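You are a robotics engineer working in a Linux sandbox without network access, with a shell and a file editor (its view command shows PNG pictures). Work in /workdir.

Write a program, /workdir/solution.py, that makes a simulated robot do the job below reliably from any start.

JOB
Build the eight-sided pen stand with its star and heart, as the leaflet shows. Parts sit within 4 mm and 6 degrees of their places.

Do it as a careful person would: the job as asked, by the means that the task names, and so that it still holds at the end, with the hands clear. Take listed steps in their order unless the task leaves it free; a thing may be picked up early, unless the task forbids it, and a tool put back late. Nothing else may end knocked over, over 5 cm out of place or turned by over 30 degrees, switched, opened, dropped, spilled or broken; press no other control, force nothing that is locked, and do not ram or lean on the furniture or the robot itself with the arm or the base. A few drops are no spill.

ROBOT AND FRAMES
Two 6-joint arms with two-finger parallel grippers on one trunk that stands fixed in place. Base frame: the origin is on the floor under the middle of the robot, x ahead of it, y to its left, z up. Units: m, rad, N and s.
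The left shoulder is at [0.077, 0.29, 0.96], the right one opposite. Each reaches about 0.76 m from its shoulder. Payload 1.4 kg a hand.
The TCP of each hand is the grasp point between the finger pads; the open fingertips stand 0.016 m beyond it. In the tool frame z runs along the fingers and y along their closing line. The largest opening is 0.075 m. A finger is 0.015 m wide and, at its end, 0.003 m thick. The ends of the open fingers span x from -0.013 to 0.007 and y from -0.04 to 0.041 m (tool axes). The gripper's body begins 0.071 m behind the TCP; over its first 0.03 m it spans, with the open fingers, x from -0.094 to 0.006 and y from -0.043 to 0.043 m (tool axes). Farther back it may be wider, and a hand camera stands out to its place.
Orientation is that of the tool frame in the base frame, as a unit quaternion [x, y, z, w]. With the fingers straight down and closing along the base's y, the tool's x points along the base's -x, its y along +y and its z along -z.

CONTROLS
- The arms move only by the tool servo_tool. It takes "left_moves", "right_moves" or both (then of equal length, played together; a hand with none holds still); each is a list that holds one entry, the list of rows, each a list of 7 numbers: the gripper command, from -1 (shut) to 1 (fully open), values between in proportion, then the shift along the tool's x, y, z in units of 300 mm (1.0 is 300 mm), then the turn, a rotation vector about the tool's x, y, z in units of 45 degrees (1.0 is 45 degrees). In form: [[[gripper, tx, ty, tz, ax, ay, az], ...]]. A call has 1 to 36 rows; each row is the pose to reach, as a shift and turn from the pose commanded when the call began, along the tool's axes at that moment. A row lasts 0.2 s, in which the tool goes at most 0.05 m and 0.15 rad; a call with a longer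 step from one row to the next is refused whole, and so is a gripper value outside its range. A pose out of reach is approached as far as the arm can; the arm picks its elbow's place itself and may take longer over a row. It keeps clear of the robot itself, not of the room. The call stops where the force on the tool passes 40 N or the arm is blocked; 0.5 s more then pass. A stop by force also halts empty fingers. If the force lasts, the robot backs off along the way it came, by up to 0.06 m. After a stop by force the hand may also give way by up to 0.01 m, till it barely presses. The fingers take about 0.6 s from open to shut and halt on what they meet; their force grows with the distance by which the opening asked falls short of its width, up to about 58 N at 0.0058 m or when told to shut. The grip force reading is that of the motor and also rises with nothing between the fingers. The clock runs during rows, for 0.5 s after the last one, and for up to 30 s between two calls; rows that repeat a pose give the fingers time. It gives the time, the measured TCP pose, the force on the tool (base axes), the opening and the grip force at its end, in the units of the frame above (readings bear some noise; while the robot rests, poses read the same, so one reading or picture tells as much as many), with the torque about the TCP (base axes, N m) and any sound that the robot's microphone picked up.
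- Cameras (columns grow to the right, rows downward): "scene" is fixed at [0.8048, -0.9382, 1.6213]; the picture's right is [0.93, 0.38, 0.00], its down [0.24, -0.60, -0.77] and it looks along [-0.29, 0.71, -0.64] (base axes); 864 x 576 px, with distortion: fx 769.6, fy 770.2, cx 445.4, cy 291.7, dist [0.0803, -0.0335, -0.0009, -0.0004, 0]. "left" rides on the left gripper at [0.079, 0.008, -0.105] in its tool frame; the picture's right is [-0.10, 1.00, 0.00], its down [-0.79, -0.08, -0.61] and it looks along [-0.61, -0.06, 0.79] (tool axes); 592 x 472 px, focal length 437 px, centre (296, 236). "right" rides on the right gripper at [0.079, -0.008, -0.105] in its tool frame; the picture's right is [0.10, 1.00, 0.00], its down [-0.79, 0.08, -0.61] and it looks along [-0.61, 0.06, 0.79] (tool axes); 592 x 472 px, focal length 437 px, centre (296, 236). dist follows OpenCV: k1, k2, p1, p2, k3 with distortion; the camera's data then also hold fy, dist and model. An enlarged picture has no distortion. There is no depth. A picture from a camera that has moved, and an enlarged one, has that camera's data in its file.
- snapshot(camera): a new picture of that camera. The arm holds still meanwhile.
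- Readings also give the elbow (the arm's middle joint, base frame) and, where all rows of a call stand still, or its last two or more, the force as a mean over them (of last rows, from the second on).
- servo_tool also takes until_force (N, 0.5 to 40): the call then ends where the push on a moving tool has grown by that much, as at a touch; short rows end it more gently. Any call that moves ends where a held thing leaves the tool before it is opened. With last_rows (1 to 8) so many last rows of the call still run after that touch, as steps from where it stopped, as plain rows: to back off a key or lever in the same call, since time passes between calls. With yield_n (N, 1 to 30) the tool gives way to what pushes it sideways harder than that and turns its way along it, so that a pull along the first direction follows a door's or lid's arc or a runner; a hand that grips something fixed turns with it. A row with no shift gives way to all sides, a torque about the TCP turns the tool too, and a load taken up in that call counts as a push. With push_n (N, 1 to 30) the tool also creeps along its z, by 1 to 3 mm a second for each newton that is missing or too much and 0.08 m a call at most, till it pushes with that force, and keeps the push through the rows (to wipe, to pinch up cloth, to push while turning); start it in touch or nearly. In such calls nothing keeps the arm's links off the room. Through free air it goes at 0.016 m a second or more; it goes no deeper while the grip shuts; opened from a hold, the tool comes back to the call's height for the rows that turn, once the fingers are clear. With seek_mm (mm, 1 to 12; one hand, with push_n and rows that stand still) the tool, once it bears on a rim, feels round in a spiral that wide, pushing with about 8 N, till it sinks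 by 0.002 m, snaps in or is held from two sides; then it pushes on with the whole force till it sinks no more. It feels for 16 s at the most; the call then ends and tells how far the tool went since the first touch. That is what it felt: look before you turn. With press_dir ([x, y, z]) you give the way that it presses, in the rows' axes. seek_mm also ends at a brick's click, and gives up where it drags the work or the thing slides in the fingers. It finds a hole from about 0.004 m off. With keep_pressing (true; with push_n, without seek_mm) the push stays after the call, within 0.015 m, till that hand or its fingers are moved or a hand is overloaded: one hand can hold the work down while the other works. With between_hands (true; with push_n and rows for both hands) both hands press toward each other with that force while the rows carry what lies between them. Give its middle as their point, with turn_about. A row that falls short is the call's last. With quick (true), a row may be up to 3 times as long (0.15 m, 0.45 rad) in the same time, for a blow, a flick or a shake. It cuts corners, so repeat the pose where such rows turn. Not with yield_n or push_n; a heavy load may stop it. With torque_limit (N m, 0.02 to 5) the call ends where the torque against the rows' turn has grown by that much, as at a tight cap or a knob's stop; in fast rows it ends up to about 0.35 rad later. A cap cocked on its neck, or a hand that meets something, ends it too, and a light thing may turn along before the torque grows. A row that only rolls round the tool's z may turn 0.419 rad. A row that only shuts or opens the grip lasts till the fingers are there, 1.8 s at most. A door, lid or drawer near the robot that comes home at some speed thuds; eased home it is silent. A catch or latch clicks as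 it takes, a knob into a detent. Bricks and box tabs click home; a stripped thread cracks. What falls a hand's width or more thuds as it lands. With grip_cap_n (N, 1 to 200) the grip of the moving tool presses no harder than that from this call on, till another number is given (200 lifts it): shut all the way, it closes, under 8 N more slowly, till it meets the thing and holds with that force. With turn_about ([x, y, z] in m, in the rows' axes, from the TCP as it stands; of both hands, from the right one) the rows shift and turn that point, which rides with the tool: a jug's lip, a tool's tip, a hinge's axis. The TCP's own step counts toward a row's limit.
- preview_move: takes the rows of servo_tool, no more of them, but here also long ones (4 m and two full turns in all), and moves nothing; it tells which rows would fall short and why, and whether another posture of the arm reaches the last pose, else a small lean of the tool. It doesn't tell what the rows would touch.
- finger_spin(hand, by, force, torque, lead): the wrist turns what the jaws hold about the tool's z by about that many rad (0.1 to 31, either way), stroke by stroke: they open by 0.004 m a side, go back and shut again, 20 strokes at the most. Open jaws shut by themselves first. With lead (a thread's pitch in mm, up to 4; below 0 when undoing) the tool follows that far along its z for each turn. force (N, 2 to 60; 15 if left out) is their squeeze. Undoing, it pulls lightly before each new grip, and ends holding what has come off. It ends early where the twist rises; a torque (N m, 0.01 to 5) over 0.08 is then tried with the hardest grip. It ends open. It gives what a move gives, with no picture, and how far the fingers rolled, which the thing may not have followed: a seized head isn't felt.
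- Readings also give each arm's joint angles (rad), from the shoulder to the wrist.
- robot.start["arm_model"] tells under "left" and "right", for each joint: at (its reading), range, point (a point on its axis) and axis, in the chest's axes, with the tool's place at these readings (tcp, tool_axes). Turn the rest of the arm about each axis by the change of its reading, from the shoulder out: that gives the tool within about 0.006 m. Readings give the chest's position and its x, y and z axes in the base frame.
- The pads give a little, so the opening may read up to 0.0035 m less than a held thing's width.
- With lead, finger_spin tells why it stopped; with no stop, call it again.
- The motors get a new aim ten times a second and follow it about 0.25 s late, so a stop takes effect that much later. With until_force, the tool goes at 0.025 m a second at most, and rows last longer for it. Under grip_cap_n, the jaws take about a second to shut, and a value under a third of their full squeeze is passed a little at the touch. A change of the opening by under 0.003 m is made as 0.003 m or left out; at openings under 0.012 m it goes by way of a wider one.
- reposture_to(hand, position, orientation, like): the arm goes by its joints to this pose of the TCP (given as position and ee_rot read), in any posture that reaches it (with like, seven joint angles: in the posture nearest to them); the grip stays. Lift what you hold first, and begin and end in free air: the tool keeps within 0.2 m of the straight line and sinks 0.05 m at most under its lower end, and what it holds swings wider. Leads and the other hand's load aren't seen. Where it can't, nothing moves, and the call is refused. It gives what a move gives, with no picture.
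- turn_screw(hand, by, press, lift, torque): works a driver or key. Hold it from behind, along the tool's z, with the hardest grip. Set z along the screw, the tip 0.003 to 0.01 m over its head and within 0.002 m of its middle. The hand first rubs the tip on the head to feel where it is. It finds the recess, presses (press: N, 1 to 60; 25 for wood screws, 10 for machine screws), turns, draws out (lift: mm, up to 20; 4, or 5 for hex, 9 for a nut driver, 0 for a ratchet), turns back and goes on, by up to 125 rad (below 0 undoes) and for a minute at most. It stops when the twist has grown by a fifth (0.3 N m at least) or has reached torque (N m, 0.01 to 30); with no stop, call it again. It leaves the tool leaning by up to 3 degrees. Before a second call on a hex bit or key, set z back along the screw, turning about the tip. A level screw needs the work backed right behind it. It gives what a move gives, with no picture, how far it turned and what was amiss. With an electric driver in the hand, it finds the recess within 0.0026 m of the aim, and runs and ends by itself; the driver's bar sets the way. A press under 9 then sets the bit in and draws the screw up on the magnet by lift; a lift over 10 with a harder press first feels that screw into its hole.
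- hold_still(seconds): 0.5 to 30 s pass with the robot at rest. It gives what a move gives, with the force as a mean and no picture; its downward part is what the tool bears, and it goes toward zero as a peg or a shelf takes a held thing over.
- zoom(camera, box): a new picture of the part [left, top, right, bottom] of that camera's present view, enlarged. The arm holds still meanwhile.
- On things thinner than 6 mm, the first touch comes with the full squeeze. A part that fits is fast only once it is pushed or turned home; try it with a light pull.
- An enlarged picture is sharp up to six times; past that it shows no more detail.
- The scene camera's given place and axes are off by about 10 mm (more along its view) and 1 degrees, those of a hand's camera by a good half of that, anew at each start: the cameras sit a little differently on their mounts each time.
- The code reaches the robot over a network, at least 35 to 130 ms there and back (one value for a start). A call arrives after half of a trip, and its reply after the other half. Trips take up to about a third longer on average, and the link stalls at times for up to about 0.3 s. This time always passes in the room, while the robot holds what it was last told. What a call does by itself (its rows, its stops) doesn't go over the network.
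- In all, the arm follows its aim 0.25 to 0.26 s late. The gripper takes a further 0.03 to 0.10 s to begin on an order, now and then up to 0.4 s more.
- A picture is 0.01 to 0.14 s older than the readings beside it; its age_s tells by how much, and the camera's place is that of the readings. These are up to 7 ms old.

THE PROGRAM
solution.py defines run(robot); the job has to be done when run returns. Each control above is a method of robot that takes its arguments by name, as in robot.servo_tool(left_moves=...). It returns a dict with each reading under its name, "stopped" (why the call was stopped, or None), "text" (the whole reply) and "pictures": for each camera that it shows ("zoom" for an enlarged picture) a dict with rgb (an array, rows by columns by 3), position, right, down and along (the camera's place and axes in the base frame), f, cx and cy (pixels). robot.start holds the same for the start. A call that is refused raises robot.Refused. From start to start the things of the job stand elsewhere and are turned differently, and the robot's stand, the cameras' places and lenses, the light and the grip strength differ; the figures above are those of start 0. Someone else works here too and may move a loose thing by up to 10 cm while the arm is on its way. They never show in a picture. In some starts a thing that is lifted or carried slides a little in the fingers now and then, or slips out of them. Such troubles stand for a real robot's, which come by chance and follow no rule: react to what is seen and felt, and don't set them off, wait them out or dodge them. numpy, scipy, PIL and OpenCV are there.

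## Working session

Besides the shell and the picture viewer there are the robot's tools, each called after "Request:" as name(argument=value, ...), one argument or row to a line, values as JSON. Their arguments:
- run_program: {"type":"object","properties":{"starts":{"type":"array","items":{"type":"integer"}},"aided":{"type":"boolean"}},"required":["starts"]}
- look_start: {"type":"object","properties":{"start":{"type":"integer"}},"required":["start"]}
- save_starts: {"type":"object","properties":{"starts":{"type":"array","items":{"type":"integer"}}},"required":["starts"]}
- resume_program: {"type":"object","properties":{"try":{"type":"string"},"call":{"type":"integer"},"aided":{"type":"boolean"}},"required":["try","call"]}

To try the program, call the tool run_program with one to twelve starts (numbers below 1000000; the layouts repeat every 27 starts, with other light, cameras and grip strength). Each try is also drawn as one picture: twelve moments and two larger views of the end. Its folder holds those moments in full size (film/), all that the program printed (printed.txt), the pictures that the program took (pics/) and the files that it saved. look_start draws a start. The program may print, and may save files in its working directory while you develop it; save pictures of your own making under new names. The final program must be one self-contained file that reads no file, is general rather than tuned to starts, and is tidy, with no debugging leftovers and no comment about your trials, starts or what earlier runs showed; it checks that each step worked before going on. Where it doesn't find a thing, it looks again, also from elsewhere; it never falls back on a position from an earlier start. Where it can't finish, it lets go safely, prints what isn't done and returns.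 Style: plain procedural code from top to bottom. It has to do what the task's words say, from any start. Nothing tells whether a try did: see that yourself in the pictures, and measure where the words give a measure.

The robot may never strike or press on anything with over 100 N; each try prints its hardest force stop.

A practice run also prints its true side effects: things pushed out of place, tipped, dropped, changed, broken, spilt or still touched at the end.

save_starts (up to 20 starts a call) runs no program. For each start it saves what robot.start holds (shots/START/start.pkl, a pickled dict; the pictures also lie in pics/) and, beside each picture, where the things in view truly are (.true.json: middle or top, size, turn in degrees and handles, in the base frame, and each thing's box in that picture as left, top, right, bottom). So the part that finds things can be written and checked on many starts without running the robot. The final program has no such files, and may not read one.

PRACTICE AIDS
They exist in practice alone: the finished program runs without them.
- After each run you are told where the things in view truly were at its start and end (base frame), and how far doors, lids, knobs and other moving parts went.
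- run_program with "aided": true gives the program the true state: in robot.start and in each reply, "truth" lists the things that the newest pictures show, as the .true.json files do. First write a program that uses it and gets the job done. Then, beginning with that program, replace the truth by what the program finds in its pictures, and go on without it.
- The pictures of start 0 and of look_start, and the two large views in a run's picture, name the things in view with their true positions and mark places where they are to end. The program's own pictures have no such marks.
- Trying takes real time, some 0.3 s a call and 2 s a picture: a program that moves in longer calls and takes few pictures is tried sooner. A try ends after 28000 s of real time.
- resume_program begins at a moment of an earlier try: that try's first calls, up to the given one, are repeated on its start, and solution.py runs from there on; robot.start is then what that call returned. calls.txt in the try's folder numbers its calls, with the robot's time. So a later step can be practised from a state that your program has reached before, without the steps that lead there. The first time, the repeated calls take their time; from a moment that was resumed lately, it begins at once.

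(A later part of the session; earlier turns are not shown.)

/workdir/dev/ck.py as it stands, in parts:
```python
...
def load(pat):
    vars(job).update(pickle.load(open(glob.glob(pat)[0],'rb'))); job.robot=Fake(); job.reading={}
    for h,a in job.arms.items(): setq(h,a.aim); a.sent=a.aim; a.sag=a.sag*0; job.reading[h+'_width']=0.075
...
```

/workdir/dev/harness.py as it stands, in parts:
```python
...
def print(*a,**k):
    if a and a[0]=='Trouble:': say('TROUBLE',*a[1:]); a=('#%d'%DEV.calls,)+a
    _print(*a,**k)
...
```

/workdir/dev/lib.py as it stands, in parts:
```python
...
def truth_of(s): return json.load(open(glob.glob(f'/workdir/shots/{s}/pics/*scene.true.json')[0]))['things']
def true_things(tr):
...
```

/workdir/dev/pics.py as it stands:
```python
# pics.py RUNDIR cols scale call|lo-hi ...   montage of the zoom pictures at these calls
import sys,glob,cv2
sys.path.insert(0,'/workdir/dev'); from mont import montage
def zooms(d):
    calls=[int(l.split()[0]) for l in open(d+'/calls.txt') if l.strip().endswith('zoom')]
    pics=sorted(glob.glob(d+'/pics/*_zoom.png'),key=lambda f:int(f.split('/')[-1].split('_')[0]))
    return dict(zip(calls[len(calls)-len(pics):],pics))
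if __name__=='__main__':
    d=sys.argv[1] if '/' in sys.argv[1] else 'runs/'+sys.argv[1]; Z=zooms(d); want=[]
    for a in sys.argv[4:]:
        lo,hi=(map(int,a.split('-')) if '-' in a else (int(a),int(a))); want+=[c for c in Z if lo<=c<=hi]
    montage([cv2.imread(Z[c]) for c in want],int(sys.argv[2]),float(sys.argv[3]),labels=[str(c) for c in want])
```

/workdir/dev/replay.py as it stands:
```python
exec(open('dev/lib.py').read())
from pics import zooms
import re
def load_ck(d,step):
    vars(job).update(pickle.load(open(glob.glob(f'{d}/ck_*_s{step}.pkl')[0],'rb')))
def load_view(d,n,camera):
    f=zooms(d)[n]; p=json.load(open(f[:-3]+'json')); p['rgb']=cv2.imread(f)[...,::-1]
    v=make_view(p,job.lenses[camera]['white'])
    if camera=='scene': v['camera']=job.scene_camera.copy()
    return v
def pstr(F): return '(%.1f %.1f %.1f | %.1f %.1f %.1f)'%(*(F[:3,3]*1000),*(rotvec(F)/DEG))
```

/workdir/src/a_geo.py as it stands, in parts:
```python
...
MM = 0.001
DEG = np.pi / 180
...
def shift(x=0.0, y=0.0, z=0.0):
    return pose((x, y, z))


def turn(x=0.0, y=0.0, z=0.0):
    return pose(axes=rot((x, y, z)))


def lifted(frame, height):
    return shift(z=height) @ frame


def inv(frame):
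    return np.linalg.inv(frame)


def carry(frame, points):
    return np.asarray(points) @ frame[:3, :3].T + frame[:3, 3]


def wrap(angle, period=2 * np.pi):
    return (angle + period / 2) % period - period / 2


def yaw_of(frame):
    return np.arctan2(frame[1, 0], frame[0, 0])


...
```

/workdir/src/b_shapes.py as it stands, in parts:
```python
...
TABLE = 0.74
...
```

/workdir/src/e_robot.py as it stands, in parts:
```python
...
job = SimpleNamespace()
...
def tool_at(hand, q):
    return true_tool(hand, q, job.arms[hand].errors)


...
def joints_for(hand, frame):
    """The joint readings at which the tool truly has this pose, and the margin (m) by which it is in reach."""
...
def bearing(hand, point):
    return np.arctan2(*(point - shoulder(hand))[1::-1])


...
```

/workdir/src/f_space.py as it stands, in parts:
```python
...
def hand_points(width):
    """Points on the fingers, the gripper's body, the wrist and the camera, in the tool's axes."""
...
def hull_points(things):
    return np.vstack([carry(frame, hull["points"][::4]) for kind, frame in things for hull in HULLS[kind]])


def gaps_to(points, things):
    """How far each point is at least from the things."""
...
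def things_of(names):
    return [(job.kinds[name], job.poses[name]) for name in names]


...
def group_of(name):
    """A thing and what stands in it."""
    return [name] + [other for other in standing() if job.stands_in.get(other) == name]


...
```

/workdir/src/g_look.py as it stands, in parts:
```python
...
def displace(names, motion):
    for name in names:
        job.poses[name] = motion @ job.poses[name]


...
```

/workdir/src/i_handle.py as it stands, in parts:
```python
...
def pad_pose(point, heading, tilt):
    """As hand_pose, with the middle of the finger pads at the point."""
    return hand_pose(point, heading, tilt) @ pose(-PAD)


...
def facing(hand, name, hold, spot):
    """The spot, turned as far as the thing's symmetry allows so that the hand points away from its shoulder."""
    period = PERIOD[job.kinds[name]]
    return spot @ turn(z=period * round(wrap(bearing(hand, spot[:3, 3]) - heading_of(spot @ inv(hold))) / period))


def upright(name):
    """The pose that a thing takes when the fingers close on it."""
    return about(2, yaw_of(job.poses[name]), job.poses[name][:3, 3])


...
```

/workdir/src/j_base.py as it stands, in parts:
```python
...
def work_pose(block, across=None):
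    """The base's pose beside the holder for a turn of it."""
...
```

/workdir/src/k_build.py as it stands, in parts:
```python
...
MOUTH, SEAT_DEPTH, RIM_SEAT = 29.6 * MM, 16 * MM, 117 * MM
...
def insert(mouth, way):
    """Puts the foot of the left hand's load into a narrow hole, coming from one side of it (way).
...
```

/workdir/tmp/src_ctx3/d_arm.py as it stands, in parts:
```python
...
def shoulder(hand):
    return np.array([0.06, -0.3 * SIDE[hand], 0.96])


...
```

```bash
cd /workdir && for r in 025_start19 024_start12 022_start9; do echo $r; cat runs/$r/printed.txt | head -8 | cut -c1-250; done
```

```text
025_start19
#275 Trouble: the green part is not where the left hand should hold it
#370 STOP stopped in row 28 (left hand): the held thing left the tool; the commanded pose is now the measured one
#370 Trouble: the left arm was stopped: stopped in row 28 (left hand): the held thing left the tool; the commanded pose is now the measured one
#379 CRASH     ~^^^^^^^^
  File "solution.py", line 881, in find
    for guess in search(look("scene"), things_of(names), things_of(standing(*names)), KEY_COLOUR[name], PERIOD[name])[:3]:
                                                                                      ~~~~~~~~~~^^^^^^
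KeyError: 'stave 5'
024_start12
#206 STOP stopped in row 25 (left hand): the held thing left the tool; the commanded pose is now the measured one
#206 Trouble: the left arm was stopped: stopped in row 25 (left hand): the held thing left the tool; the commanded pose is now the measured one
Traceback (most recent call last):
  File "solution.py", line 1615, in run
022_start9
#414 STOP stopped in row 27 (left hand): the held thing left the tool; the commanded pose is now the measured one
#414 Trouble: the left arm was stopped: stopped in row 27 (left hand): the held thing left the tool; the commanded pose is now the measured one
Traceback (most recent call last):
  File "solution.py", line 1579, in run
```

```bash
cd /workdir && cat > tmp/drop.py <<'E'
import sys; sys.path.insert(0,'dev')
exec(open('dev/replay.py').read())
np.set_printoptions(precision=1,suppress=True,linewidth=200)
d='runs/025_start19'; L=pickle.load(open(d+'/log.pkl','rb')); load_ck(d,9)
displace(group_of('base'),work_pose(job.turns[3])@inv(job.poses['base']))
print(pstr(inv(job.poses['holder'])@job.poses['base']))
e=[e for e in L if e['n']==370][0]; e0=[e for e in L if e['n']==368][0]
hold=inv(tool_at('left',e0['q']))@upright('stave 5')
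for k,q in enumerate(e['path']):
    T=tool_at('left',q); P=carry(T,np.vstack([hull_points([('green',hold)])])); H=carry(T,hand_points(0.003))
    th=things_of([n for n in job.poses if n!='stave 5'])
    print(k+1,'load gap %.0f hand gap %.0f'%(gaps_to(P,th).min()*1000,gaps_to(H,th).min()*1000),pstr(inv(job.poses['base'])@T@hold))
E
python3 tmp/drop.py | tail -12; ls runs/025_start19/film; tail -15 runs/025_start19/calls.txt
```

```text
17 load gap 200 hand gap 200 (-5.3 75.6 179.1 | 0.1 5.6 -42.8)
18 load gap 45 hand gap 200 (3.0 76.6 173.4 | 0.0 6.0 -42.5)
19 load gap 43 hand gap 200 (5.6 77.2 171.3 | 0.0 6.2 -42.4)
20 load gap 43 hand gap 200 (7.8 75.2 171.6 | -0.2 5.5 -42.4)
21 load gap 37 hand gap 200 (11.6 71.7 165.1 | -0.3 4.9 -42.4)
22 load gap 25 hand gap 200 (16.7 66.7 153.3 | -0.5 4.3 -42.4)
23 load gap 20 hand gap 200 (20.9 62.2 128.0 | -0.4 4.8 -42.4)
24 load gap 21 hand gap 200 (24.8 57.8 101.9 | -0.2 5.4 -42.4)
25 load gap 18 hand gap 39 (28.1 54.0 77.0 | -0.0 6.0 -42.4)
26 load gap 20 hand gap 28 (31.9 50.8 61.2 | -0.0 6.0 -42.3)
27 load gap 19 hand gap 25 (34.5 48.8 50.9 | -0.0 6.0 -42.3)
28 load gap 17 hand gap 22 (35.4 48.1 47.3 | -0.0 6.0 -42.3)
00_0s.png
01_41s.png
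02_66s.png
03_99s.png
04_132s.png
05_167s.png
06_213s.png
07_263s.png
08_331s.png
09_431s.png
10_536s.png
11_640s.png
368 603.8 s servo_tool
369 606.0 s servo_tool
370 612.9 s servo_tool
371 617.2 s servo_tool
372 618.8 s servo_tool
373 621.4 s servo_tool
374 625.7 s servo_tool
375 629.5 s servo_tool
376 631.3 s servo_tool
377 631.3 s zoom
378 631.5 s zoom
379 631.6 s zoom
380 636.0 s servo_tool
381 640.3 s servo_tool
382 640.4 s zoom
```

```bash
cd /workdir && for s in 43 42 38; do echo == $s; awk '/===== 9/,/===== 10/' runs/025_start$s/log.txt | grep -v "refit\|slid\|SLIDE" | cut -c1-210 | head -24; done
```

```text
== 43
#329 ===== 9 stave 7 is in 681s
#341   pinch stave 4  tilt 45 off 69 width 0.003 (1.7 -0.2 0.5 | 0.2 0.0 0.4)
#356   pinch stave 5  tilt 45 off 4 width 0.003 (1.9 0.6 0.8 | -0.1 0.2 -0.1)
#361   measure  [94.8 94.6 86.9] change (-2.2 0.5 2.5 | 0.2 0.1 -1.0) err [ 1.3 -0.   0.1] at (-5.2 23.5 25.3 | -1.6 5.3 -1.2)
#365   measure  [95.8 94.9 67.4] change (-0.2 0.3 0.0 | 0.0 0.1 -0.0) err [ 0.8 -0.   0.5] at (-4.4 0.2 6.7 | -2.0 5.5 -0.3)
#365     offset [-4.4  0.2  6.7] F [ 1.7 -0.2  1.1]
#365     offset [-4.4  0.2  6.7] F [ 1.7 -0.2  1.1]
#366     offset [-1.6 -0.7  0.4] F [0.2 0.3 4.6]
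#366     offset [-1.6 -0.7  0.4] F [0.2 0.3 4.6]
#367     offset [ 0.8 -1.  -3.2] F [-2.9  3.1  0. ]
#367     offset [ 0.8 -1.  -3.2] F [-2.9  3.1  0. ]
#367     offset [ 0.8 -1.  -3.2] F [-2.9  3.1  0. ]
#367     offset [ 0.8 -1.  -3.2] F [-2.9  3.1  0. ]
#368     offset [  1.9  -0.2 -13.4] F [ 1.5 -1.7  1. ]
#370   measure  [96.  93.1 50. ] change (0.4 -0.1 0.0 | -0.0 -0.0 0.0) err [0.8 0.4 1.6] at (2.3 -0.3 -13.4 | 0.2 -0.3 0.1)
#370     offset [ 2.3 -0.3  2.6] F [ 1.5 -1.7  1. ]
#373   measure STUCK [96.2 92.7  0. ] change (0.0 0.0 0.0 | -0.0 0.0 -0.0) err [1.1 1.8 1.8] at (2.2 1.7 -13.2 | -0.0 -0.5 0.1)
#373 TROUBLE the green part is not where the left hand should hold it
#373 REGROUP
#382   measure  [95.2 95.9 83.3] change (-2.2 -0.4 -0.5 | -0.3 0.6 -0.8) err [ 1.3 -0.2  0.2] at (-2.5 20.8 24.4 | -2.5 5.3 -1.0)
#386   measure  [95.6 96.9 84.6] change (0.4 -0.0 0.0 | -0.0 0.1 -0.0) err [0.9 0.  1.6] at (-0.1 -0.9 10.8 | -2.0 4.7 -0.8)
#386     offset [-0.1 -0.9 10.8] F [ 4.1 -1.9  0.5]
#389   measure  [95.8 95.6 82.3] change (-0.0 -0.3 0.0 | -0.0 0.1 -0.0) err [ 0.8 -0.2  1.7] at (-0.1 -1.2 8.9 | -2.1 4.7 -0.7)
#389     offset [-0.1 -1.2  8.9] F [ 3.7 -2.3  0. ]
== 42
#325 ===== 9 stave 7 is in 646s
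#336   pinch stave 7  tilt 35 off 77 width 0.0032 (0.6 -0.8 0.2 | 0.2 -0.2 0.2)
#351   pinch stave 5  tilt 50 off -6 width 0.0032 (2.6 -0.4 1.1 | -0.1 0.0 -0.0)
#356   measure  [97.1 91.6 87.7] change (-0.8 0.3 -1.9 | 0.1 0.2 -0.5) err [ 0.4  0.  -2.1] at (-5.0 21.7 19.2 | -1.9 5.4 -0.5)
#360   measure  [96.9 92.2 64.3] change (0.4 0.0 -0.0 | 0.0 -0.4 -0.0) err [ 0.7  0.2 -1.2] at (-5.1 -1.0 4.0 | -1.9 4.9 0.0)
#360     offset [-5.1 -1.   4. ] F [-1.8  1.   0.2]
#360     offset [-5.1 -1.   4. ] F [-1.8  1.   0.2]
#361     offset [0.7 0.7 2. ] F [-2.9  1.5  1.6]
#361     offset [0.7 0.7 2. ] F [-2.9  1.5  1.6]
#361     offset [0.7 0.7 2. ] F [-2.9  1.5  1.6]
#361     offset [0.7 0.7 2. ] F [-2.9  1.5  1.6]
#362     offset [ 5.3 -1.   0.5] F [ 3.4 -1.7  1. ]
#367   measure  [96.4 90.8 71.9] change (-0.2 0.4 0.0 | 0.0 0.2 -0.0) err [-0.3  0.3 -1.9] at (-3.8 0.6 9.4 | -1.9 5.1 -0.2)
#367     offset [-3.8  0.6  9.4] F [-0.4  0.1  1.8]
#367     offset [-3.8  0.6  9.4] F [-0.4  0.1  1.8]
#370   measure  [96.4 91.8 75.4] change (-0.1 -0.2 -0.0 | 0.0 -0.0 -0.0) err [-0.3  0.1 -1. ] at (-2.0 0.0 9.3 | -1.9 4.8 0.0)
#370     offset [-2.   0.   9.3] F [-5.2  3.1 -0.3]
#370     offset [-2.   0.   9.3] F [-5.2  3.1 -0.3]
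#371     offset [-2.9 -1.  -1.3] F [-0.2  0.5  2.2]
#371     offset [-2.9 -1.  -1.3] F [-0.2  0.5  2.2]
#372     offset [ 2.6 -0.5  0.2] F [ 2.9 -1.   2.2]
#372     offset [ 2.6 -0.5  0.2] F [ 2.9 -1.   2.2]
#372     offset [ 2.6 -0.5  0.2] F [ 2.9 -1.   2.2]
#373     offset [ 1.8 -0.8 -0.9] F [ 3.7 -2.5  4.1]
== 38
#348 ===== 9 stave 7 is in 726s
#358   pinch stave 7  tilt 35 off 74 width 0.003 (-0.4 -0.9 -1.6 | 0.1 0.0 -0.1)
#373   pinch stave 5  tilt 55 off 3 width 0.003 (0.4 -1.1 0.7 | -0.1 -0.1 -0.3)
#378   measure  [96.4 94.9 82.1] change (-2.0 -0.7 -0.1 | -0.2 0.4 -0.4) err [ 0.1 -0.4 -0. ] at (-5.2 21.1 18.3 | -2.3 5.4 -0.7)
#382   measure  [94.3 96.2 62.9] change (-0.3 0.0 0.0 | 0.0 0.0 -0.0) err [0.6 0.8 1.2] at (-2.2 -0.3 8.4 | -1.9 4.9 0.0)
#382     offset [-2.2 -0.3  8.4] F [ 1.8 -2.2 -0.2]
#382     offset [-2.2 -0.3  8.4] F [ 1.8 -2.2 -0.2]
#383     offset [-2.  -1.3 -1. ] F [1.2 0.2 1.9]
#383     offset [-2.  -1.3 -1. ] F [1.2 0.2 1.9]
#384     offset [ 0.5 -0.9 -2.2] F [-10.6   8.1   0. ]
#384     offset [ 0.5 -0.9 -2.2] F [-10.6   8.1   0. ]
#385     offset [-0.1 -0.  -1.8] F [-10.2   6.4   0.2]
#385     offset [-0.1 -0.  -1.8] F [-10.2   6.4   0.2]
#386     offset [ 0.5 -0.3 -3.7] F [-4.7  3.5  0. ]
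#386     offset [ 0.5 -0.3 -3.7] F [-4.7  3.5  0. ]
#387     offset [ 2.5  0.3 -9.6] F [ 4.6 -3.6  2. ]
#389   measure  [94.2 98.  66.7] change (0.0 0.2 0.0 | 0.0 0.1 -0.0) err [1.  0.8 1.3] at (1.7 -0.2 -9.6 | -0.1 -0.6 1.0)
#389     offset [ 1.7 -0.2  6.4] F [ 4.6 -3.6  2. ]
#392   measure STUCK [93.1 97.7 25.9] change (0.0 -0.0 0.0 | -0.0 0.0 0.0) err [ 0.9  3.1 -0.8] at (1.1 2.2 -11.8 | 0.1 -0.5 0.7)
#392 TROUBLE the green part is not where the left hand should hold it
#392 REGROUP
#401   measure  [95.5 96.7 88.9] change (-1.8 -0.2 -0.6 | -0.1 0.9 -0.8) err [-0.6  0.1 -1. ] at (-3.1 24.3 24.4 | -2.1 5.6 -0.6)
#405   measure  [94.7 97.8 91.6] change (-0.9 -0.2 0.0 | -0.0 0.2 -0.1) err [-0.4  1.3  2.3] at (-1.6 1.7 11.6 | -1.7 4.9 -0.1)
#405     offset [-1.6  1.7 11.6] F [ 9.1 -5.6 -0.1]
```

```bash
cd /workdir && awk '/===== 11/,/FINAL/' runs/025_start39/log.txt | grep -v "slid\|SLIDE" | uniq | cut -c1-250 | head -40; echo; awk '/===== 12/,/FINAL/' runs/025_start41/log.txt | uniq | cut -c1-170 | head -50
```

```text
#432 ===== 11 the rim is on 836s
#435   refit base True 0.99 (-0.0 -0.1 0.0 | -0.0 0.0 -0.0)
#436   refit rim True 0.98 (0.0 -0.0 -0.0 | -0.0 0.0 0.0)
#441   refit rim True 0.96 (0.0 0.0 0.0 | -0.0 0.0 -0.0)
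#443   pinch rim  tilt 45 off -16 width 0.0129 (-2.3 1.6 0.8 | -0.3 -0.8 0.2)
#447   measure  [98.  95.1 90.4] change (0.4 -3.0 0.7 | -0.4 -0.5 -0.7) err [ 0.3 -0.2 -1.2] at (-0.4 -3.6 42.5 | -0.4 -0.7 -0.8)
#450   measure  [99.4 94.5 86.2] change (1.3 1.6 0.6 | -0.3 -0.1 -0.0) err [ 0.6 -0.6 -1.4] at (1.1 0.9 21.3 | -0.3 -0.1 0.1)
#450     offset [ 1.1  0.9 21.3] F [ 0.3 -0.4 -0.2]
#451     offset [ 3.3 -1.9 10. ] F [-0.8  0.2  2.5]
#452     offset [ 2.5 -2.5 11.8] F [ 3.8  1.9 -0.3]
#453     offset [-4.6  1.   3.2] F [ 3.7  1.1 -0.1]
#456   measure  [99.7 94.7 87.8] change (0.1 -0.9 0.6 | -0.0 -0.1 -0.0) err [ 0.3 -0.5 -1.4] at (0.3 -3.3 0.3 | -0.2 -0.2 -0.4)
#456     offset [ 0.3 -3.3  0.3] F [-2.8 -1.1  0.4]
#458   measure  [100.   96.5  88.5] change (0.1 0.1 -0.0 | 0.0 0.0 -0.0) err [ 0.4 -0.5 -1.5] at (0.4 -3.3 0.2 | -0.2 -0.1 -0.4)
#458     offset [ 0.4 -3.3  0.2] F [-2.8 -1.1  0.4]
#461   measure  [100.   95.9  89. ] change (-0.8 -1.8 0.0 | -0.1 -0.1 -0.1) err [ 0.4 -0.5 -1.1] at (0.4 -3.3 -0.4 | -0.3 -0.2 -0.1)
#461     offset [ 0.4 -3.3 -0.4] F [-0.4  0.4  1.9]
#464   measure  [100.   96.8  87.8] change (0.2 0.1 -1.0 | -0.1 -0.0 -0.0) err [ 0.4 -1.  -1. ] at (0.6 -2.4 -0.3 | -0.3 -0.3 -0.2)
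#464     offset [ 0.6 -2.4 -0.3] F [3.6 1.6 0. ]
#468   confirm rim [99.7 95.4 85.5] (-3.1 -3.7 -0.1 | 0.1 -0.4 0.1) err [ 0.5 -0.5 -0.8]
#468 TROUBLE the rim part sits crooked
#468 REGROUP
#474   refit base True 0.99 (0.0 0.0 0.0 | -0.0 0.0 0.0)
#475   refit base True 0.99 (-0.0 -0.0 0.0 | -0.0 0.0 -0.0)
#480   refit base True 0.98 (0.0 -0.0 0.0 | -0.0 0.0 0.0)
#482   pinch rim  tilt 45 off -19 width 0.0144 (1.7 1.4 1.0 | -0.4 -0.3 -0.2)
#486   measure STUCK [94.3 91.5 24.3] change (0.0 0.0 0.0 | -0.0 -0.0 -0.0) err [ 0.  -2.9 -9.8] at (4.2 -0.5 39.7 | 0.5 0.5 1.6)
#486 TROUBLE the rim part is not where the right hand should hold it
#486 REGROUP
#489 SOUND heard: thud, thud
#491   refit base True 0.99 (0.0 -0.1 0.0 | -0.0 0.0 -0.0)
#494   measure STUCK [98.  94.8 20.7] change (0.0 0.0 0.0 | -0.0 -0.0 -0.0) err [ -2.5  -2.1 -14.2] at (3.4 -1.6 45.0 | -0.5 -0.6 0.3)
#494 TROUBLE the rim part is not where the right hand should hold it
#494 REGROUP
#499   refit base True 0.99 (0.0 -0.0 0.0 | -0.0 0.0 -0.0)
#502     restart 0.19 -> 0.20 (-1.2 -3.2 0.5 | -1.7 -1.7 -0.0)
#502   measure STUCK [97.5 93.8 20.3] change (-0.0 0.0 0.0 | 0.0 0.0 0.0) err [ -2.   -4.6 -13.7] at (3.0 -1.2 44.5 | 0.0 -0.7 -0.1)
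#502 TROUBLE the rim part is not where the right hand should hold it
#502 GAVE UP the rim is on
#502 REGROUP

#430 ===== 12 the star is in 876s
#431   refit base True 0.96 (0.0 -0.0 0.0 | -0.0 0.0 -0.0)
#432   refit holder True 0.78 (-0.4 -0.0 0.0 | -0.0 0.0 0.0)
#437   refit holder True 0.67 (0.0 -0.0 0.0 | -0.0 0.0 0.0)
#439   pinch star  tilt 35 off -17 width 0.0048 (2.0 0.3 1.8 | -0.2 0.3 -0.1)
#444   measure  [94.6 90.  92.3] change (-1.8 -1.1 -4.2 | 0.1 -0.4 -0.3) err [-0.7 -0.8 -1.4] at (1.9 -23.4 15.0 | 2.1 -10.3 -0.1)
#448   measure  [95.2 92.3 90.8] change (0.3 0.5 0.5 | -0.0 0.1 -0.0) err [-0.7 -0.3 -1.5] at (2.8 1.5 7.8 | 2.2 -9.8 0.3)
#448     offset [2.8 1.5 7.8] F [ 3.7 -5.4  0.7]
#451   measure  [95.  92.2 91.2] change (1.2 0.6 0.4 | 0.0 -0.1 -0.0) err [-0.3 -1.  -0.9] at (3.4 0.5 8.6 | 2.0 -10.0 0.1)
#451     offset [3.4 0.5 8.6] F [-0.1 -1.2 -0.2]
#452     offset [ 1.8 -1.4 -0.5] F [ 3.7 -4.4  1.6]
#453     offset [ 1.2  0.9 -2.1] F [-0.9  1.5 -0.4]
#454     offset [-1.5 -0.7 -0.9] F [ 0.7  0.7 -0.5]
#455     offset [-0.9 -1.1 -0.4] F [-5.1  3.5  1.2]
#460   measure  [94.8 92.7 92. ] change (-1.7 -0.6 -0.2 | -0.0 0.3 -0.0) err [-0.6 -0.7 -0.5] at (1.7 -0.0 7.8 | 1.8 -9.8 0.3)
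#460     offset [ 1.7 -0.   7.8] F [ 3.4 -5.3  0.4]
#461     offset [ 2.3  0.6 -1.5] F [-0.1 -2.9  2. ]
#462     offset [ 1.8  1.  -1.6] F [ 0.  -0.7  0.3]
#463     offset [-0.4 -0.6 -1.6] F [ 0.6 -0.8 -0.4]
#464     offset [-3.3 -1.2 -1.3] F [ 1.2 -0.5 -0.4]
#465     offset [-2.6 -1.4 -1.1] F [-5.1  2.3  0.2]
#470   measure  [93.7 91.6 91.9] change (0.2 0.3 -0.1 | 0.1 -0.1 -0.0) err [-0.4 -0.3 -1.1] at (3.6 1.4 8.4 | 2.1 -10.2 0.0)
#470     offset [3.6 1.4 8.4] F [ 2.8 -4.6 -0.2]
#471     offset [ 2.9  1.8 -0.3] F [-0.6 -0.4  1. ]
#472     offset [-1.5  4.1  0.2] F [-0.1 -1.7  0.7]
#473     offset [ 0.3  1.2 -1.4] F [-2.4  3.3  0.2]
#478   measure  [93.7 91.3 92.7] change (0.0 -0.3 -0.3 | -0.0 -0.0 -0.0) err [-0.9 -0.3 -0.6] at (3.4 0.3 6.8 | 2.2 -9.9 0.2)
#478     offset [3.4 0.3 6.8] F [ 3.4 -4.3  0.8]
#481   measure  [94.8 90.5 93.5] change (0.5 0.7 -0.2 | 0.0 -0.0 -0.0) err [-1.  -0.9 -0.8] at (3.5 -0.6 7.5 | 2.0 -10.0 -0.1)
#481     offset [ 3.5 -0.6  7.5] F [ 5.5 -7.4  0.2]
#482     offset [ 2.2 -1.9 -1. ] F [-1.   0.7 -0.4]
#483     offset [ 0.2  1.2 -2.5] F [-1.4  1.2 -0.4]
#484     offset [-2.1 -0.9 -2.2] F [ 0.7 -0.7  0.7]
#485     offset [ 0.9  0.4 -5. ] F [-3.5  3.6 -0.7]
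#486     offset [ -0.4   0.8 -13.3] F [-4.8  2.8  0.5]
#488   measure  [93.  92.2 91. ] change (-0.4 0.2 0.6 | 0.0 0.4 -0.0) err [-0.3  0.7 -2.1] at (-0.8 1.0 -12.7 | 0.1 0.5 -0.0)
#488     offset [-0.8  1.   3.3] F [-4.8  2.8  0.5]
#491   measure  [92.4 90.7 91.4] change (1.6 0.2 0.4 | -0.1 -0.3 0.0) err [-0.9 -0.6 -0.5] at (0.2 -0.5 -16.1 | -0.0 -0.0 -0.1)
#491     offset [ 0.2 -0.5 -0.1] F [ 0.  -0.5  2. ]
#494   confirm star [92.6 90.5 85.5] (-0.1 -0.3 -0.0 | -0.1 3.7 0.1) err [-0.9 -0.2 -1.6]
#497   measure STUCK [93.  89.7 38.4] change (-0.0 0.0 0.0 | -0.0 0.0 -0.0) err [-3.1 -1.2 -3. ] at (-0.1 0.0 -18.4 | 0.0 -0.0 -0.2)
#497 TROUBLE the star part is not where the left hand should hold it
#497 REGROUP
#502   refit base True 0.97 (0.0 -0.0 0.0 | -0.0 0.0 0.0)
#506   measure  [96.1 92.4 92.4] change (-2.9 -2.0 2.2 | -0.4 4.4 0.2) err [-0.6  0.1 -1.1] at (0.3 -26.8 25.6 | 0.9 -5.9 -0.0)
#510   measure  [95.9 91.9 95.2] change (0.8 0.8 0.5 | 0.1 -0.2 -0.0) err [-0.2 -0.4 -1.6] at (4.1 1.3 10.9 | 2.0 -10.5 0.2)
#510     offset [ 4.1  1.3 10.9] F [ 3.3 -5.7 -0.4]
#513   measure  [95.9 92.7 95.6] change (0.1 -0.1 0.5 | -0.0 -0.1 0.0) err [-0.1 -0.4 -1.2] at (4.7 -1.4 11.4 | 1.7 -10.4 -0.0)
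#513     offset [ 4.7 -1.4 11.4] F [ 0.2 -1.8  0. ]
#516   measure  [96.3 92.  94.8] change (-0.2 -0.1 -0.0 | 0.0 0.0 -0.0) err [-0.6  0.  -1.1] at (2.9 0.8 12.3 | 2.1 -10.0 -0.0)
```

```bash
cd /workdir && python3 dev/pics.py 025_start39 3 0.6 449-450 455-456 467-468
```

```text
(no output)
```

View /workdir/tmp/m.png

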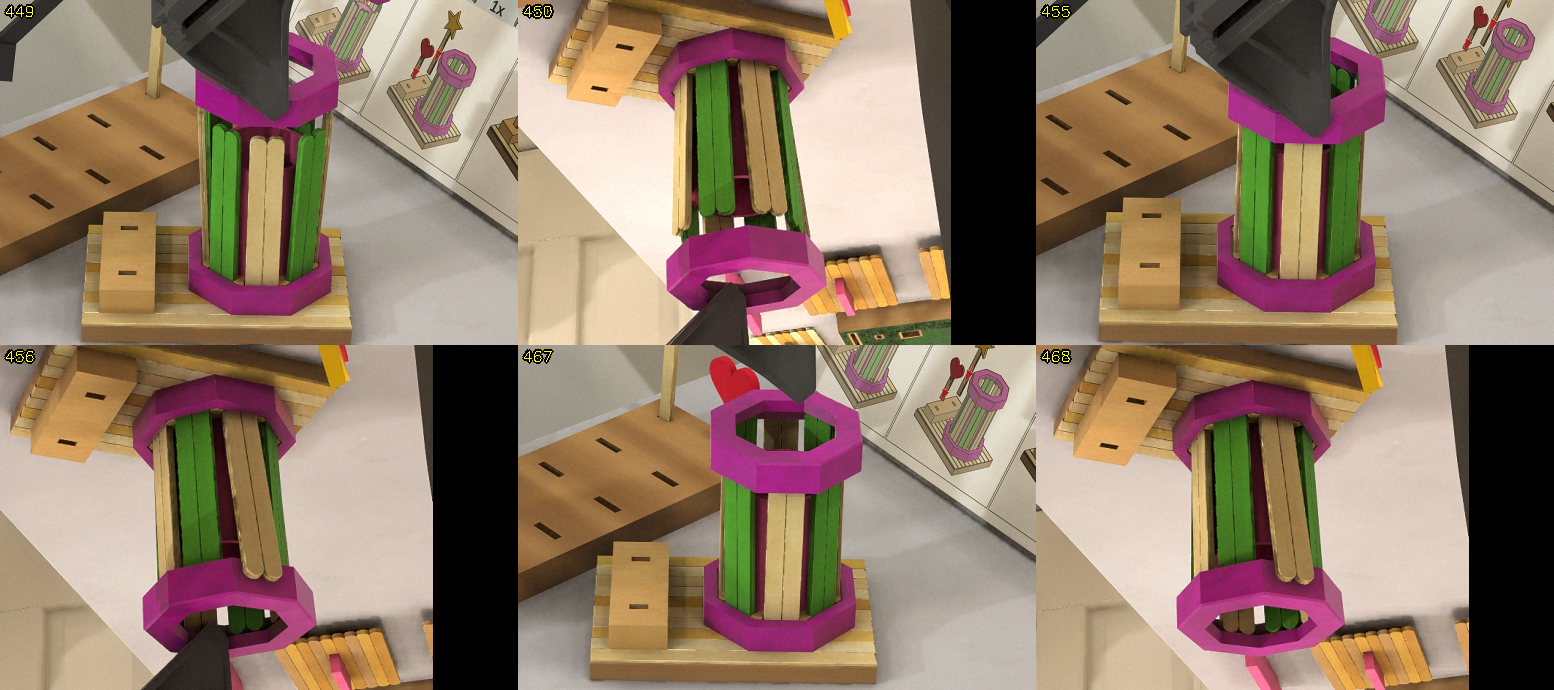

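```bash
cd /workdir && for d in runs/02[345]_*; do n=$(awk '/===== 11/,/===== 12/' $d/log.txt | grep -c offset); [ $n -gt 0 ] && echo "$d $(awk '/===== 10/,/===== 11/' $d/log.txt | grep TRUTH | tail -1 | grep -o ' t[0-9]' | tr -d ' t\n') | $(awk '/===== 11/,/===== 12/' $d/log.txt | grep offset | uniq | sed 's/.*offset \[ *//; s/\].*//' | awk '{printf "%s ",$3}' | cut -c1-70) | $(awk '/===== 11/,/===== 12/' $d/log.txt | grep 'confirm rim' | head -1| sed 's/.*\] (//; s/|.*//')"; done
```

```text
runs/023_start0 030233033 | 20.5 9.8 11.1 10.8 19.4 9.8 5.2 -0.5  | 0.1 -0.8 -0.4 
runs/023_start11 003333033 | 20.2 10.7 10.9 10.4 20.9 6.9 -0.4  | -0.1 -0.3 -0.4 
runs/023_start12 000033010 | 16. 20.4 6.5 -0.3  | 1.2 1.1 -0.3 
runs/023_start13 010003030 | 17.7 4.2 -0.1  | 0.5 -0.7 -0.3 
runs/023_start14 030333033 | 18.2 9.8 10.6 11.5 19. 6.2 -0.5  | 0.4 0.4 -0.4 
runs/023_start15 032133030 | 17.2 10.2 5.1 -0.4  | 0.1 0.3 -0.2 
runs/023_start16 000333030 | 21.3 9.1 5.3 0.1  | 0.3 -2.2 -0.4 
runs/023_start17 030331003 | 16.5 10. 11.7 10.8 19.4 9.7 3.8 0.3  | 1.2 0.0 -0.3 
runs/023_start18 030303033 | 18.9 10.3 11.9 11.5 20.1 6.5 -0.5  | 1.1 0.0 -0.4 
runs/023_start19 000333033 | 18. 10. 5.5 -0.3  | 1.1 0.1 -0.4 
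runs/023_start8 020303133 | 18.3 8.9 8.5 18.9 9.8 4.7 -0.2  | 1.0 -1.0 -0.4 
runs/024_start28 032330033 | 18.4 10.1 11.2 2.6 -0.2  | 0.4 -0.2 -0.3 
runs/024_start29 033303033 | 18.9 9.9 10.6 4.6 -0.1 -0.3  | 1.2 0.7 -0.3 
runs/024_start30 031333033 | 17.9 10.1 10.7 10.3 20.6 5.2 -0.3 -0.4  | 1.1 0.1 -0.4 
runs/024_start31 030003230 | 20.9 8.9 8.7 18.4 5.7 -0.3 -0.3  | 0.9 -1.0 -0.3 
runs/024_start32 030333033 | 18.5 10.4 10.8 10.1 18.4 5.7 -0.4 -0.4  | 0.9 0.0 -0.3 
runs/024_start34 030303030 | 20.3 9.6 10.7 3.3 0.7 -0.4  | 1.2 -1.1 -0.4 
runs/024_start37 030322003 | 19.1 10.4 2.6 -0.3  | 0.3 -1.9 -0.5 
runs/024_start38 000333030 | 17.8 9.7 5.5 -0.2 -0.2  | 1.2 -0.4 -0.4 
runs/025_start30 030313033 | 16.7 9.9 11.3 10.6 19.4 9.9 11.3 5. 5.1 19.2 5.7 -0.2 -0.2 -0.2 -0.3  | 0.2 0.1 -0.3 
runs/025_start39 030033033 | 21.3 10. 11.8 3.2 0.3 0.2 -0.4 -0.3  | -3.1 -3.7 -0.1 
runs/025_start40 031333030 | 20. 9.8 10.1 3. -0.5 -0.4  | -0.4 -1.2 -0.5 
runs/025_start41 030303033 | 18.6 10.4 11.8 11.5 18.4 8.3 8.4 18.1 6.7 -0.2 -0.3 0.5  | 0.5 -0.5 -0.3 
runs/025_start42 030303033 | 19.1 20.4 10. 11.6 11.1 19.2 10.2 4.3 3.4 18.8 6.6 -0.1 -0.1  | 1.0 0.4 -0.3 
runs/025_start6 030333023 | 19.9 9.4 11.4 10.8 20.9 9.7 2.3 -0.4 -0.4 -0.4  | -0.4 -0.7 -0.4 
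```

```bash
cd /workdir && for d in runs/02[345]_*; do n=$(awk '/===== 2 /,/===== 3 /' $d/log.txt | grep -c offset); [ $n -gt 0 ] && echo -n "$(awk '/===== 2 /,/===== 3 /' $d/log.txt | grep offset | uniq | sed 's/.*offset \[ *//; s/\].*//' | awk '{printf "%s ",$3}' | cut -c1-50)| "; done; echo; cat dev/dry.py; cat dev/ed.py; grep -n "TROUBLE\|pinch\|ASIDE\|refit rim" runs/025_start36/log.txt | tail -12 | cut -c1-160
```

```text
20.4 7. 0.3 | 19.2 5.2 0.4 | 20.6 5.5 0.3 | 20.1 5.4 0.3 | 19.8 5.8 0.4 | 21.4 8.2 0.3 | 17.6 5.9 0.4 | 20.7 7.2 0.3 | 20.4 21.8 6.6 0.5 | 21. 4. 0.3 | 20.2 5.2 0.3 | 21.2 6.9 0.3 | 19.5 20.5 6. 0.5 0.5 | 18.4 5.9 0.4 0.4 | 20.8 7.9 0.5 0.5 | 20.7 6.5 0.3 0.3 | 20.2 5.8 0.3 0.3 | 19. 7.3 1.5 1.5 0.4 | 18.3 6.7 0.8 0.8 | 19.1 7.1 0.3 0.3 | 19. 19.7 6.8 0.3 0.3 | 19.1 6.9 0.3 0.3 | 19. 20. 7.3 0.7 0.6 | 21.1 6.9 0.4 0.4 | 21. 5.3 0.3 0.3 | 20.5 5.6 0.3 0.3 | 20.9 19.1 8.4 0.4 0.4 | 19.9 4.9 0.3 0.3 | 20.6 6.5 0.3 0.3 | 17.1 19.5 6.6 0.3 0.4 | 18.8 7.1 0.5 0.6 | 19.6 7.1 0.6 0.6 0.6 | 21. 4.1 0.3 0.3 | 20.2 7.2 0.3 0.3 | 
# dry run of the planning on saved layouts, with ideal arms and no vision
exec(open('dev/lib.py').read())
class Fake:
    class Refused(Exception): pass
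NOTE=[]; CNT=[0,0]
def setq(hand,q):
    T=forward(hand,q); job.reading[hand+'_position']=T[:3,3]; job.reading[hand+'_ee_rot']=Rotation.from_matrix(T[:3,:3]).as_quat()
def send(hand,commands,**o):
    a=job.arms[hand]; CNT[0]+=1+len(commands)//37; CNT[1]+=len(commands)
    prev=a.sent
    for q in commands:
        f,t=gap_between(forward(hand,prev),forward(hand,q))
        if f>.05 or t>.15: NOTE.append('LONG %.3f %.2f'%(f,t))
        if q[2]<0.27 or (q<JOINT_LOW).any() or (q>JOINT_HIGH).any(): 
            import traceback; m='LIMIT(%s %s)'%([f.name for f in traceback.extract_stack()][-4:-2],np.flatnonzero((q<JOINT_LOW)|(q>JOINT_HIGH)))
            if m not in NOTE: NOTE.append(m)
        prev=q
    a.sent=commands[-1]; setq(hand,a.sent)
LAG=LAG*0
def grip(hand,width,force=200,rows=4):
    CNT[0]+=1
    job.reading[hand+'_width']=width if width else W[0]; job.arms[hand].grip=2*width/FULL_OPENING-1; return opening(hand)
W=[0]; _pinch=pinch
def pinch(hand,name,grasp,wide,width,force):
    W[0]=width; NOTE.append('%s:%d/%d'%(name.replace('stave ','s')[:4],round(np.arccos(-grasp[2,2])/DEG),round(wrap(heading_of(grasp)-bearing(hand,grasp[:3,3]))/DEG))+('e' if width==0.019 else '')); _pinch(hand,name,grasp,wide,width,force)
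def refit(*a,**k): return True
def measure(hand,name,frame,*a): return frame
_sa=set_aside
def set_aside(name,path): NOTE.append('ASIDE'); _sa(name,path)
_sb=slide_base
PATHS=[]
def slide_base(c,path): PATHS.append(path); _sb(c,path)
ims=[]
for s in map(int,sys.argv[1:]) if sys.argv[1:] else range(20):
    t0=time.time(); NOTE.clear(); PATHS.clear(); CNT[:]=[0,0]
    tr=truth_of(s); TT=true_things(tr); T=dict(TT); H=T['holder']
    st=pickle.load(open(f'shots/{s}/start.pkl','rb')); pic=st['pictures']['scene']
    r=Fake(); r.start=st; begin(r)
    v=make_view(pic,white_of(pic['rgb'])); aim_camera(v,TT,[],0.05); aim_camera(v,TT,[],0.01); job.room=map_table(v,TT)
    names=['holder','star','heart']+STAVES
    for n,(k,F) in zip(names,full_holder(H)):
        job.poses[n]=F; job.kinds[n]=k if k!='stave' else min((t for t in TT if t[0] in('plain','green')),key=lambda t:np.linalg.norm(t[1][:3,3]-F[:3,3]))[0]
    job.stands_in={n:'holder' for n in names[1:]}
    for n in('liner','base','rim'): job.kinds[n]=n; job.poses[n]=T[n]
    choose_work_place(); park('right'); park('left'); rimpos=None
    try:
        for aim,step,args in STEPS[1:]:
            if step is fit_rim: rimpos=job.poses['rim']
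            if step is fit_liner: linpos=job.poses['liner']
            step(*args); NOTE.append('|')
    except Stuck as e: NOTE.append('STUCK '+str(e))
    print(s,'y%.0f'%(job.across*1000),' '.join(NOTE).replace(' | ','|'),CNT,'%.0fs'%(time.time()-t0),flush=True)
    X,Y=np.meshgrid(np.arange(-120,640,2),np.arange(260,-300,-2)); P=carry(H,np.stack([X,Y,0*X],-1)*MM)
    U=project(v,P).astype(np.float32); im=cv2.remap(pic['rgb'][...,::-1],U[...,0],U[...,1],cv2.INTER_LINEAR).copy()
    px=lambda p:((carry(inv(H),p)[...,:2]/MM-(-120,260))/(2,-2)).astype(np.int32)
    for i,path in enumerate(PATHS):
        for F in path[::3]+path[-1:]: cv2.polylines(im,[px(carry(F,np.c_[box(-104,52,-52,52),[0]*4]*MM))],True,[(255,0,0),(0,150,0),(0,0,255),(0,0,0)][i%4],1)
    if rimpos is not None: cv2.circle(im,tuple(px(rimpos[:3,3])),21,(200,0,200),2); cv2.circle(im,tuple(px(linpos[:3,3])),14,(0,200,255),2)
    ims.append(im)
montage(ims,5,1,labels=sys.argv[1:] or [str(i) for i in range(20)])
def sub(f,a,b,n=1):
    f='/workdir/'+f if '/' in f else __import__('glob').glob('/workdir/src/%s*.py'%f)[0]
    s=open(f).read(); assert a in s,(f,a); open(f,'w').write(s.replace(a,b) if n==0 else s.replace(a,b,n))
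def cut(f,a,b,new):
    f='/workdir/'+f if '/' in f else __import__('glob').glob('/workdir/src/%s*.py'%f)[0]
    s=open(f).read(); i=s.index(a); j=s.index(b,i+1) if b else len(s); open(f,'w').write(s[:i]+new+s[j:])
249:#362   refit rim True 0.96 (-0.0 0.0 -0.0 | -0.0 -0.0 -0.0)
252:#368   pinch stave 4  tilt 55 off 43 width 0.0031 (-0.1 0.0 0.9 | 0.0 0.0 -0.2)
258:#384   pinch stave 5  tilt 50 off -4 width 0.0031 (-2.6 -0.2 -0.8 | -0.0 0.1 -0.3)
282:#414   pinch stave 6  tilt 50 off -10 width 0.0031 (-0.2 -0.4 0.8 | 0.2 0.1 0.1)
308:#449   refit rim True 0.99 (0.0 0.0 -0.0 | -0.0 -0.0 -0.0)
309:#449 TROUBLE the right hand cannot reach the rim part
312:#453   refit rim True 0.99 (-0.0 -0.0 -0.0 | -0.0 -0.0 0.0)
313:#453 TROUBLE the right hand cannot reach the rim part
316:#457   refit rim True 0.98 (0.0 0.0 -0.0 | -0.0 -0.0 -0.0)
317:#457 TROUBLE the right hand cannot reach the rim part
320:#461   refit rim True 0.98 (0.0 -0.0 -0.0 | -0.0 -0.0 0.0)
321:#461 TROUBLE the right hand cannot reach the rim part
```

```bash
cd /workdir && grep -n "refit rim\|find rim\|ASIDE\|TROUBLE" runs/025_start36/log.txt | head -20 | cut -c1-160; python3 - <<'E'
import sys; sys.path.insert(0,'dev')
exec(open('dev/replay.py').read())
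for st in (1,2,3,5,7,9,11):
    load_ck('runs/025_start36',st); print(st,pstr(job.poses['rim']),np.hypot(*(job.poses['rim'][:3,3]-shoulder('right'))[:2]), pstr(job.poses['base']))
import json
for s in range(20):
    T=dict(true_things(truth_of(s))); print(s,['%.2f'%np.hypot(*(T[n][:3,3]-shoulder('right'))[:2]) for n in ('rim','liner','base')],end='; ')
E
```

```text
8:#11   refit rim True 0.98 (1.1 -0.7 -0.0 | -0.0 -0.0 2.9)
9:#11   find rim True
25:#38   refit rim True 0.97 (0.0 0.0 -0.0 | -0.0 -0.0 -0.1)
26:#38 ASIDE liner
33:#56   refit rim True 0.98 (-0.0 0.0 -0.0 | -0.0 -0.0 0.0)
111:#165   refit rim True 0.98 (-0.0 0.0 -0.0 | -0.0 -0.0 -0.0)
118:#181   refit rim True 0.98 (0.0 0.0 -0.0 | -0.0 -0.0 -0.0)
191:#275   refit rim True 0.98 (-0.0 -0.0 -0.0 | -0.0 -0.0 -0.0)
242:#347   refit rim True 0.98 (0.0 -0.0 -0.0 | -0.0 -0.0 0.0)
249:#362   refit rim True 0.96 (-0.0 0.0 -0.0 | -0.0 -0.0 -0.0)
308:#449   refit rim True 0.99 (0.0 0.0 -0.0 | -0.0 -0.0 -0.0)
309:#449 TROUBLE the right hand cannot reach the rim part
312:#453   refit rim True 0.99 (-0.0 -0.0 -0.0 | -0.0 -0.0 0.0)
313:#453 TROUBLE the right hand cannot reach the rim part
316:#457   refit rim True 0.98 (0.0 0.0 -0.0 | -0.0 -0.0 -0.0)
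317:#457 TROUBLE the right hand cannot reach the rim part
320:#461   refit rim True 0.98 (0.0 -0.0 -0.0 | -0.0 -0.0 0.0)
321:#461 TROUBLE the right hand cannot reach the rim part
1 (721.8 -104.7 740.0 | -0.0 -0.0 2.9) 0.6899921839016512 (643.3 22.7 740.0 | -0.0 0.0 40.4)
2 (721.8 -104.7 740.0 | -0.0 -0.0 2.9) 0.6900178374940508 (568.1 -14.7 740.0 | -0.0 0.0 58.4)
3 (721.8 -104.7 740.0 | -0.0 -0.0 2.9) 0.6900178374940508 (568.1 -14.7 740.0 | -0.0 0.0 58.4)
5 (721.8 -104.7 740.0 | -0.0 -0.0 2.9) 0.6900178374940508 (568.1 -14.6 740.0 | -0.0 0.0 58.5)
7 (721.8 -104.7 740.0 | -0.0 -0.0 2.8) 0.6900215697879276 (565.1 -18.2 740.0 | 0.0 0.0 145.2)
9 (721.8 -104.7 740.0 | -0.0 -0.0 2.8) 0.6900187787112707 (561.0 -6.3 740.0 | -0.0 0.0 106.9)
11 (721.8 -104.7 740.0 | -0.0 -0.0 2.9) 0.6900186531474397 (589.8 -33.0 740.0 | -0.0 0.0 16.1)
0 ['0.60', '0.64', '0.53']; 1 ['0.58', '0.49', '0.63']; 2 ['0.65', '0.48', '0.59']; 3 ['0.57', '0.66', '0.58']; 4 ['0.62', '0.74', '0.61']; 5 ['0.50', '0.60', '0.63']; 6 ['0.69', '0.59', '0.50']; 7 ['0.57', '0.72', '0.51']; 8 ['0.66', '0.68', '0.60']; 9 ['0.71', '0.50', '0.69']; 10 ['0.61', '0.47', '0.60']; 11 ['0.63', '0.51', '0.59']; 12 ['0.66', '0.60', '0.43']; 13 ['0.62', '0.42', '0.55']; 14 ['0.63', '0.49', '0.58']; 15 ['0.52', '0.61', '0.68']; 16 ['0.57', '0.47', '0.59']; 17 ['0.54', '0.43', '0.60']; 18 ['0.56', '0.70', '0.64']; 19 ['0.50', '0.61', '0.50']; 
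```

```bash
cd /workdir && python3 - <<'E'
import sys; sys.path.insert(0,'dev')
exec(open('dev/replay.py').read())
np.set_printoptions(precision=0,suppress=True)
load_ck('runs/025_start36',11); print(job.arms['right'].errors*1000)
spot=job.poses['base']@shift(z=RIM_SEAT); name='rim'; hand='right'
frame=upright(name); way=bearing(hand,frame[:3,3]); frame = frame @ turn(z=45 * DEG * round(wrap(way - yaw_of(frame)) / (45 * DEG)))
for swing in (0,45):
  flat=frame@turn(z=swing*DEG)
  for tilt in (45,50,55,60,65,70):
    for side in (1,):
        grasp=pad_pose(carry(flat, np.array([2.3, side * 33.3, 20]) * MM), yaw_of(flat), tilt * DEG)
        hold=inv(grasp)@upright(name); place=facing(hand,name,hold,spot)
        poses=[grasp,lifted(grasp,0.03),place@inv(hold),lifted(place,0.035)@inv(hold)]
        P=carry(grasp,hand_points(0.03))
        print(swing,tilt,side,np.array([joints_for(hand,f)[1] for f in poses])*1000,'table gap %.0f'%((P[:,2].min()-TABLE)*1000))
E
```

```text
[ -4.  -7.  -7. -22. -19. -14.   4.   0.  -1.   5.  -4.  -6. -19. -21.  -7.   0.  -2.  -0.]
0 45 1 [-52. -53.  30.  19.] table gap 6
0 50 1 [-35. -36.  49.  39.] table gap 6
0 55 1 [-20. -20.  67.  58.] table gap 6
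0 60 1 [-10. -10.  84.  76.] table gap -3
0 65 1 [  4.   6. 100.  93.] table gap -17
0 70 1 [ 12.  16. 111. 108.] table gap -30
45 45 1 [-37. -38.  30.  19.] table gap 6
45 50 1 [-21. -22.  49.  39.] table gap 6
45 55 1 [-10. -10.  67.  58.] table gap 6
45 60 1 [ 5.  6. 84. 76.] table gap -3
45 65 1 [ 16.  18. 100.  93.] table gap -17
45 70 1 [ 24.  27. 111. 108.] table gap -30
```

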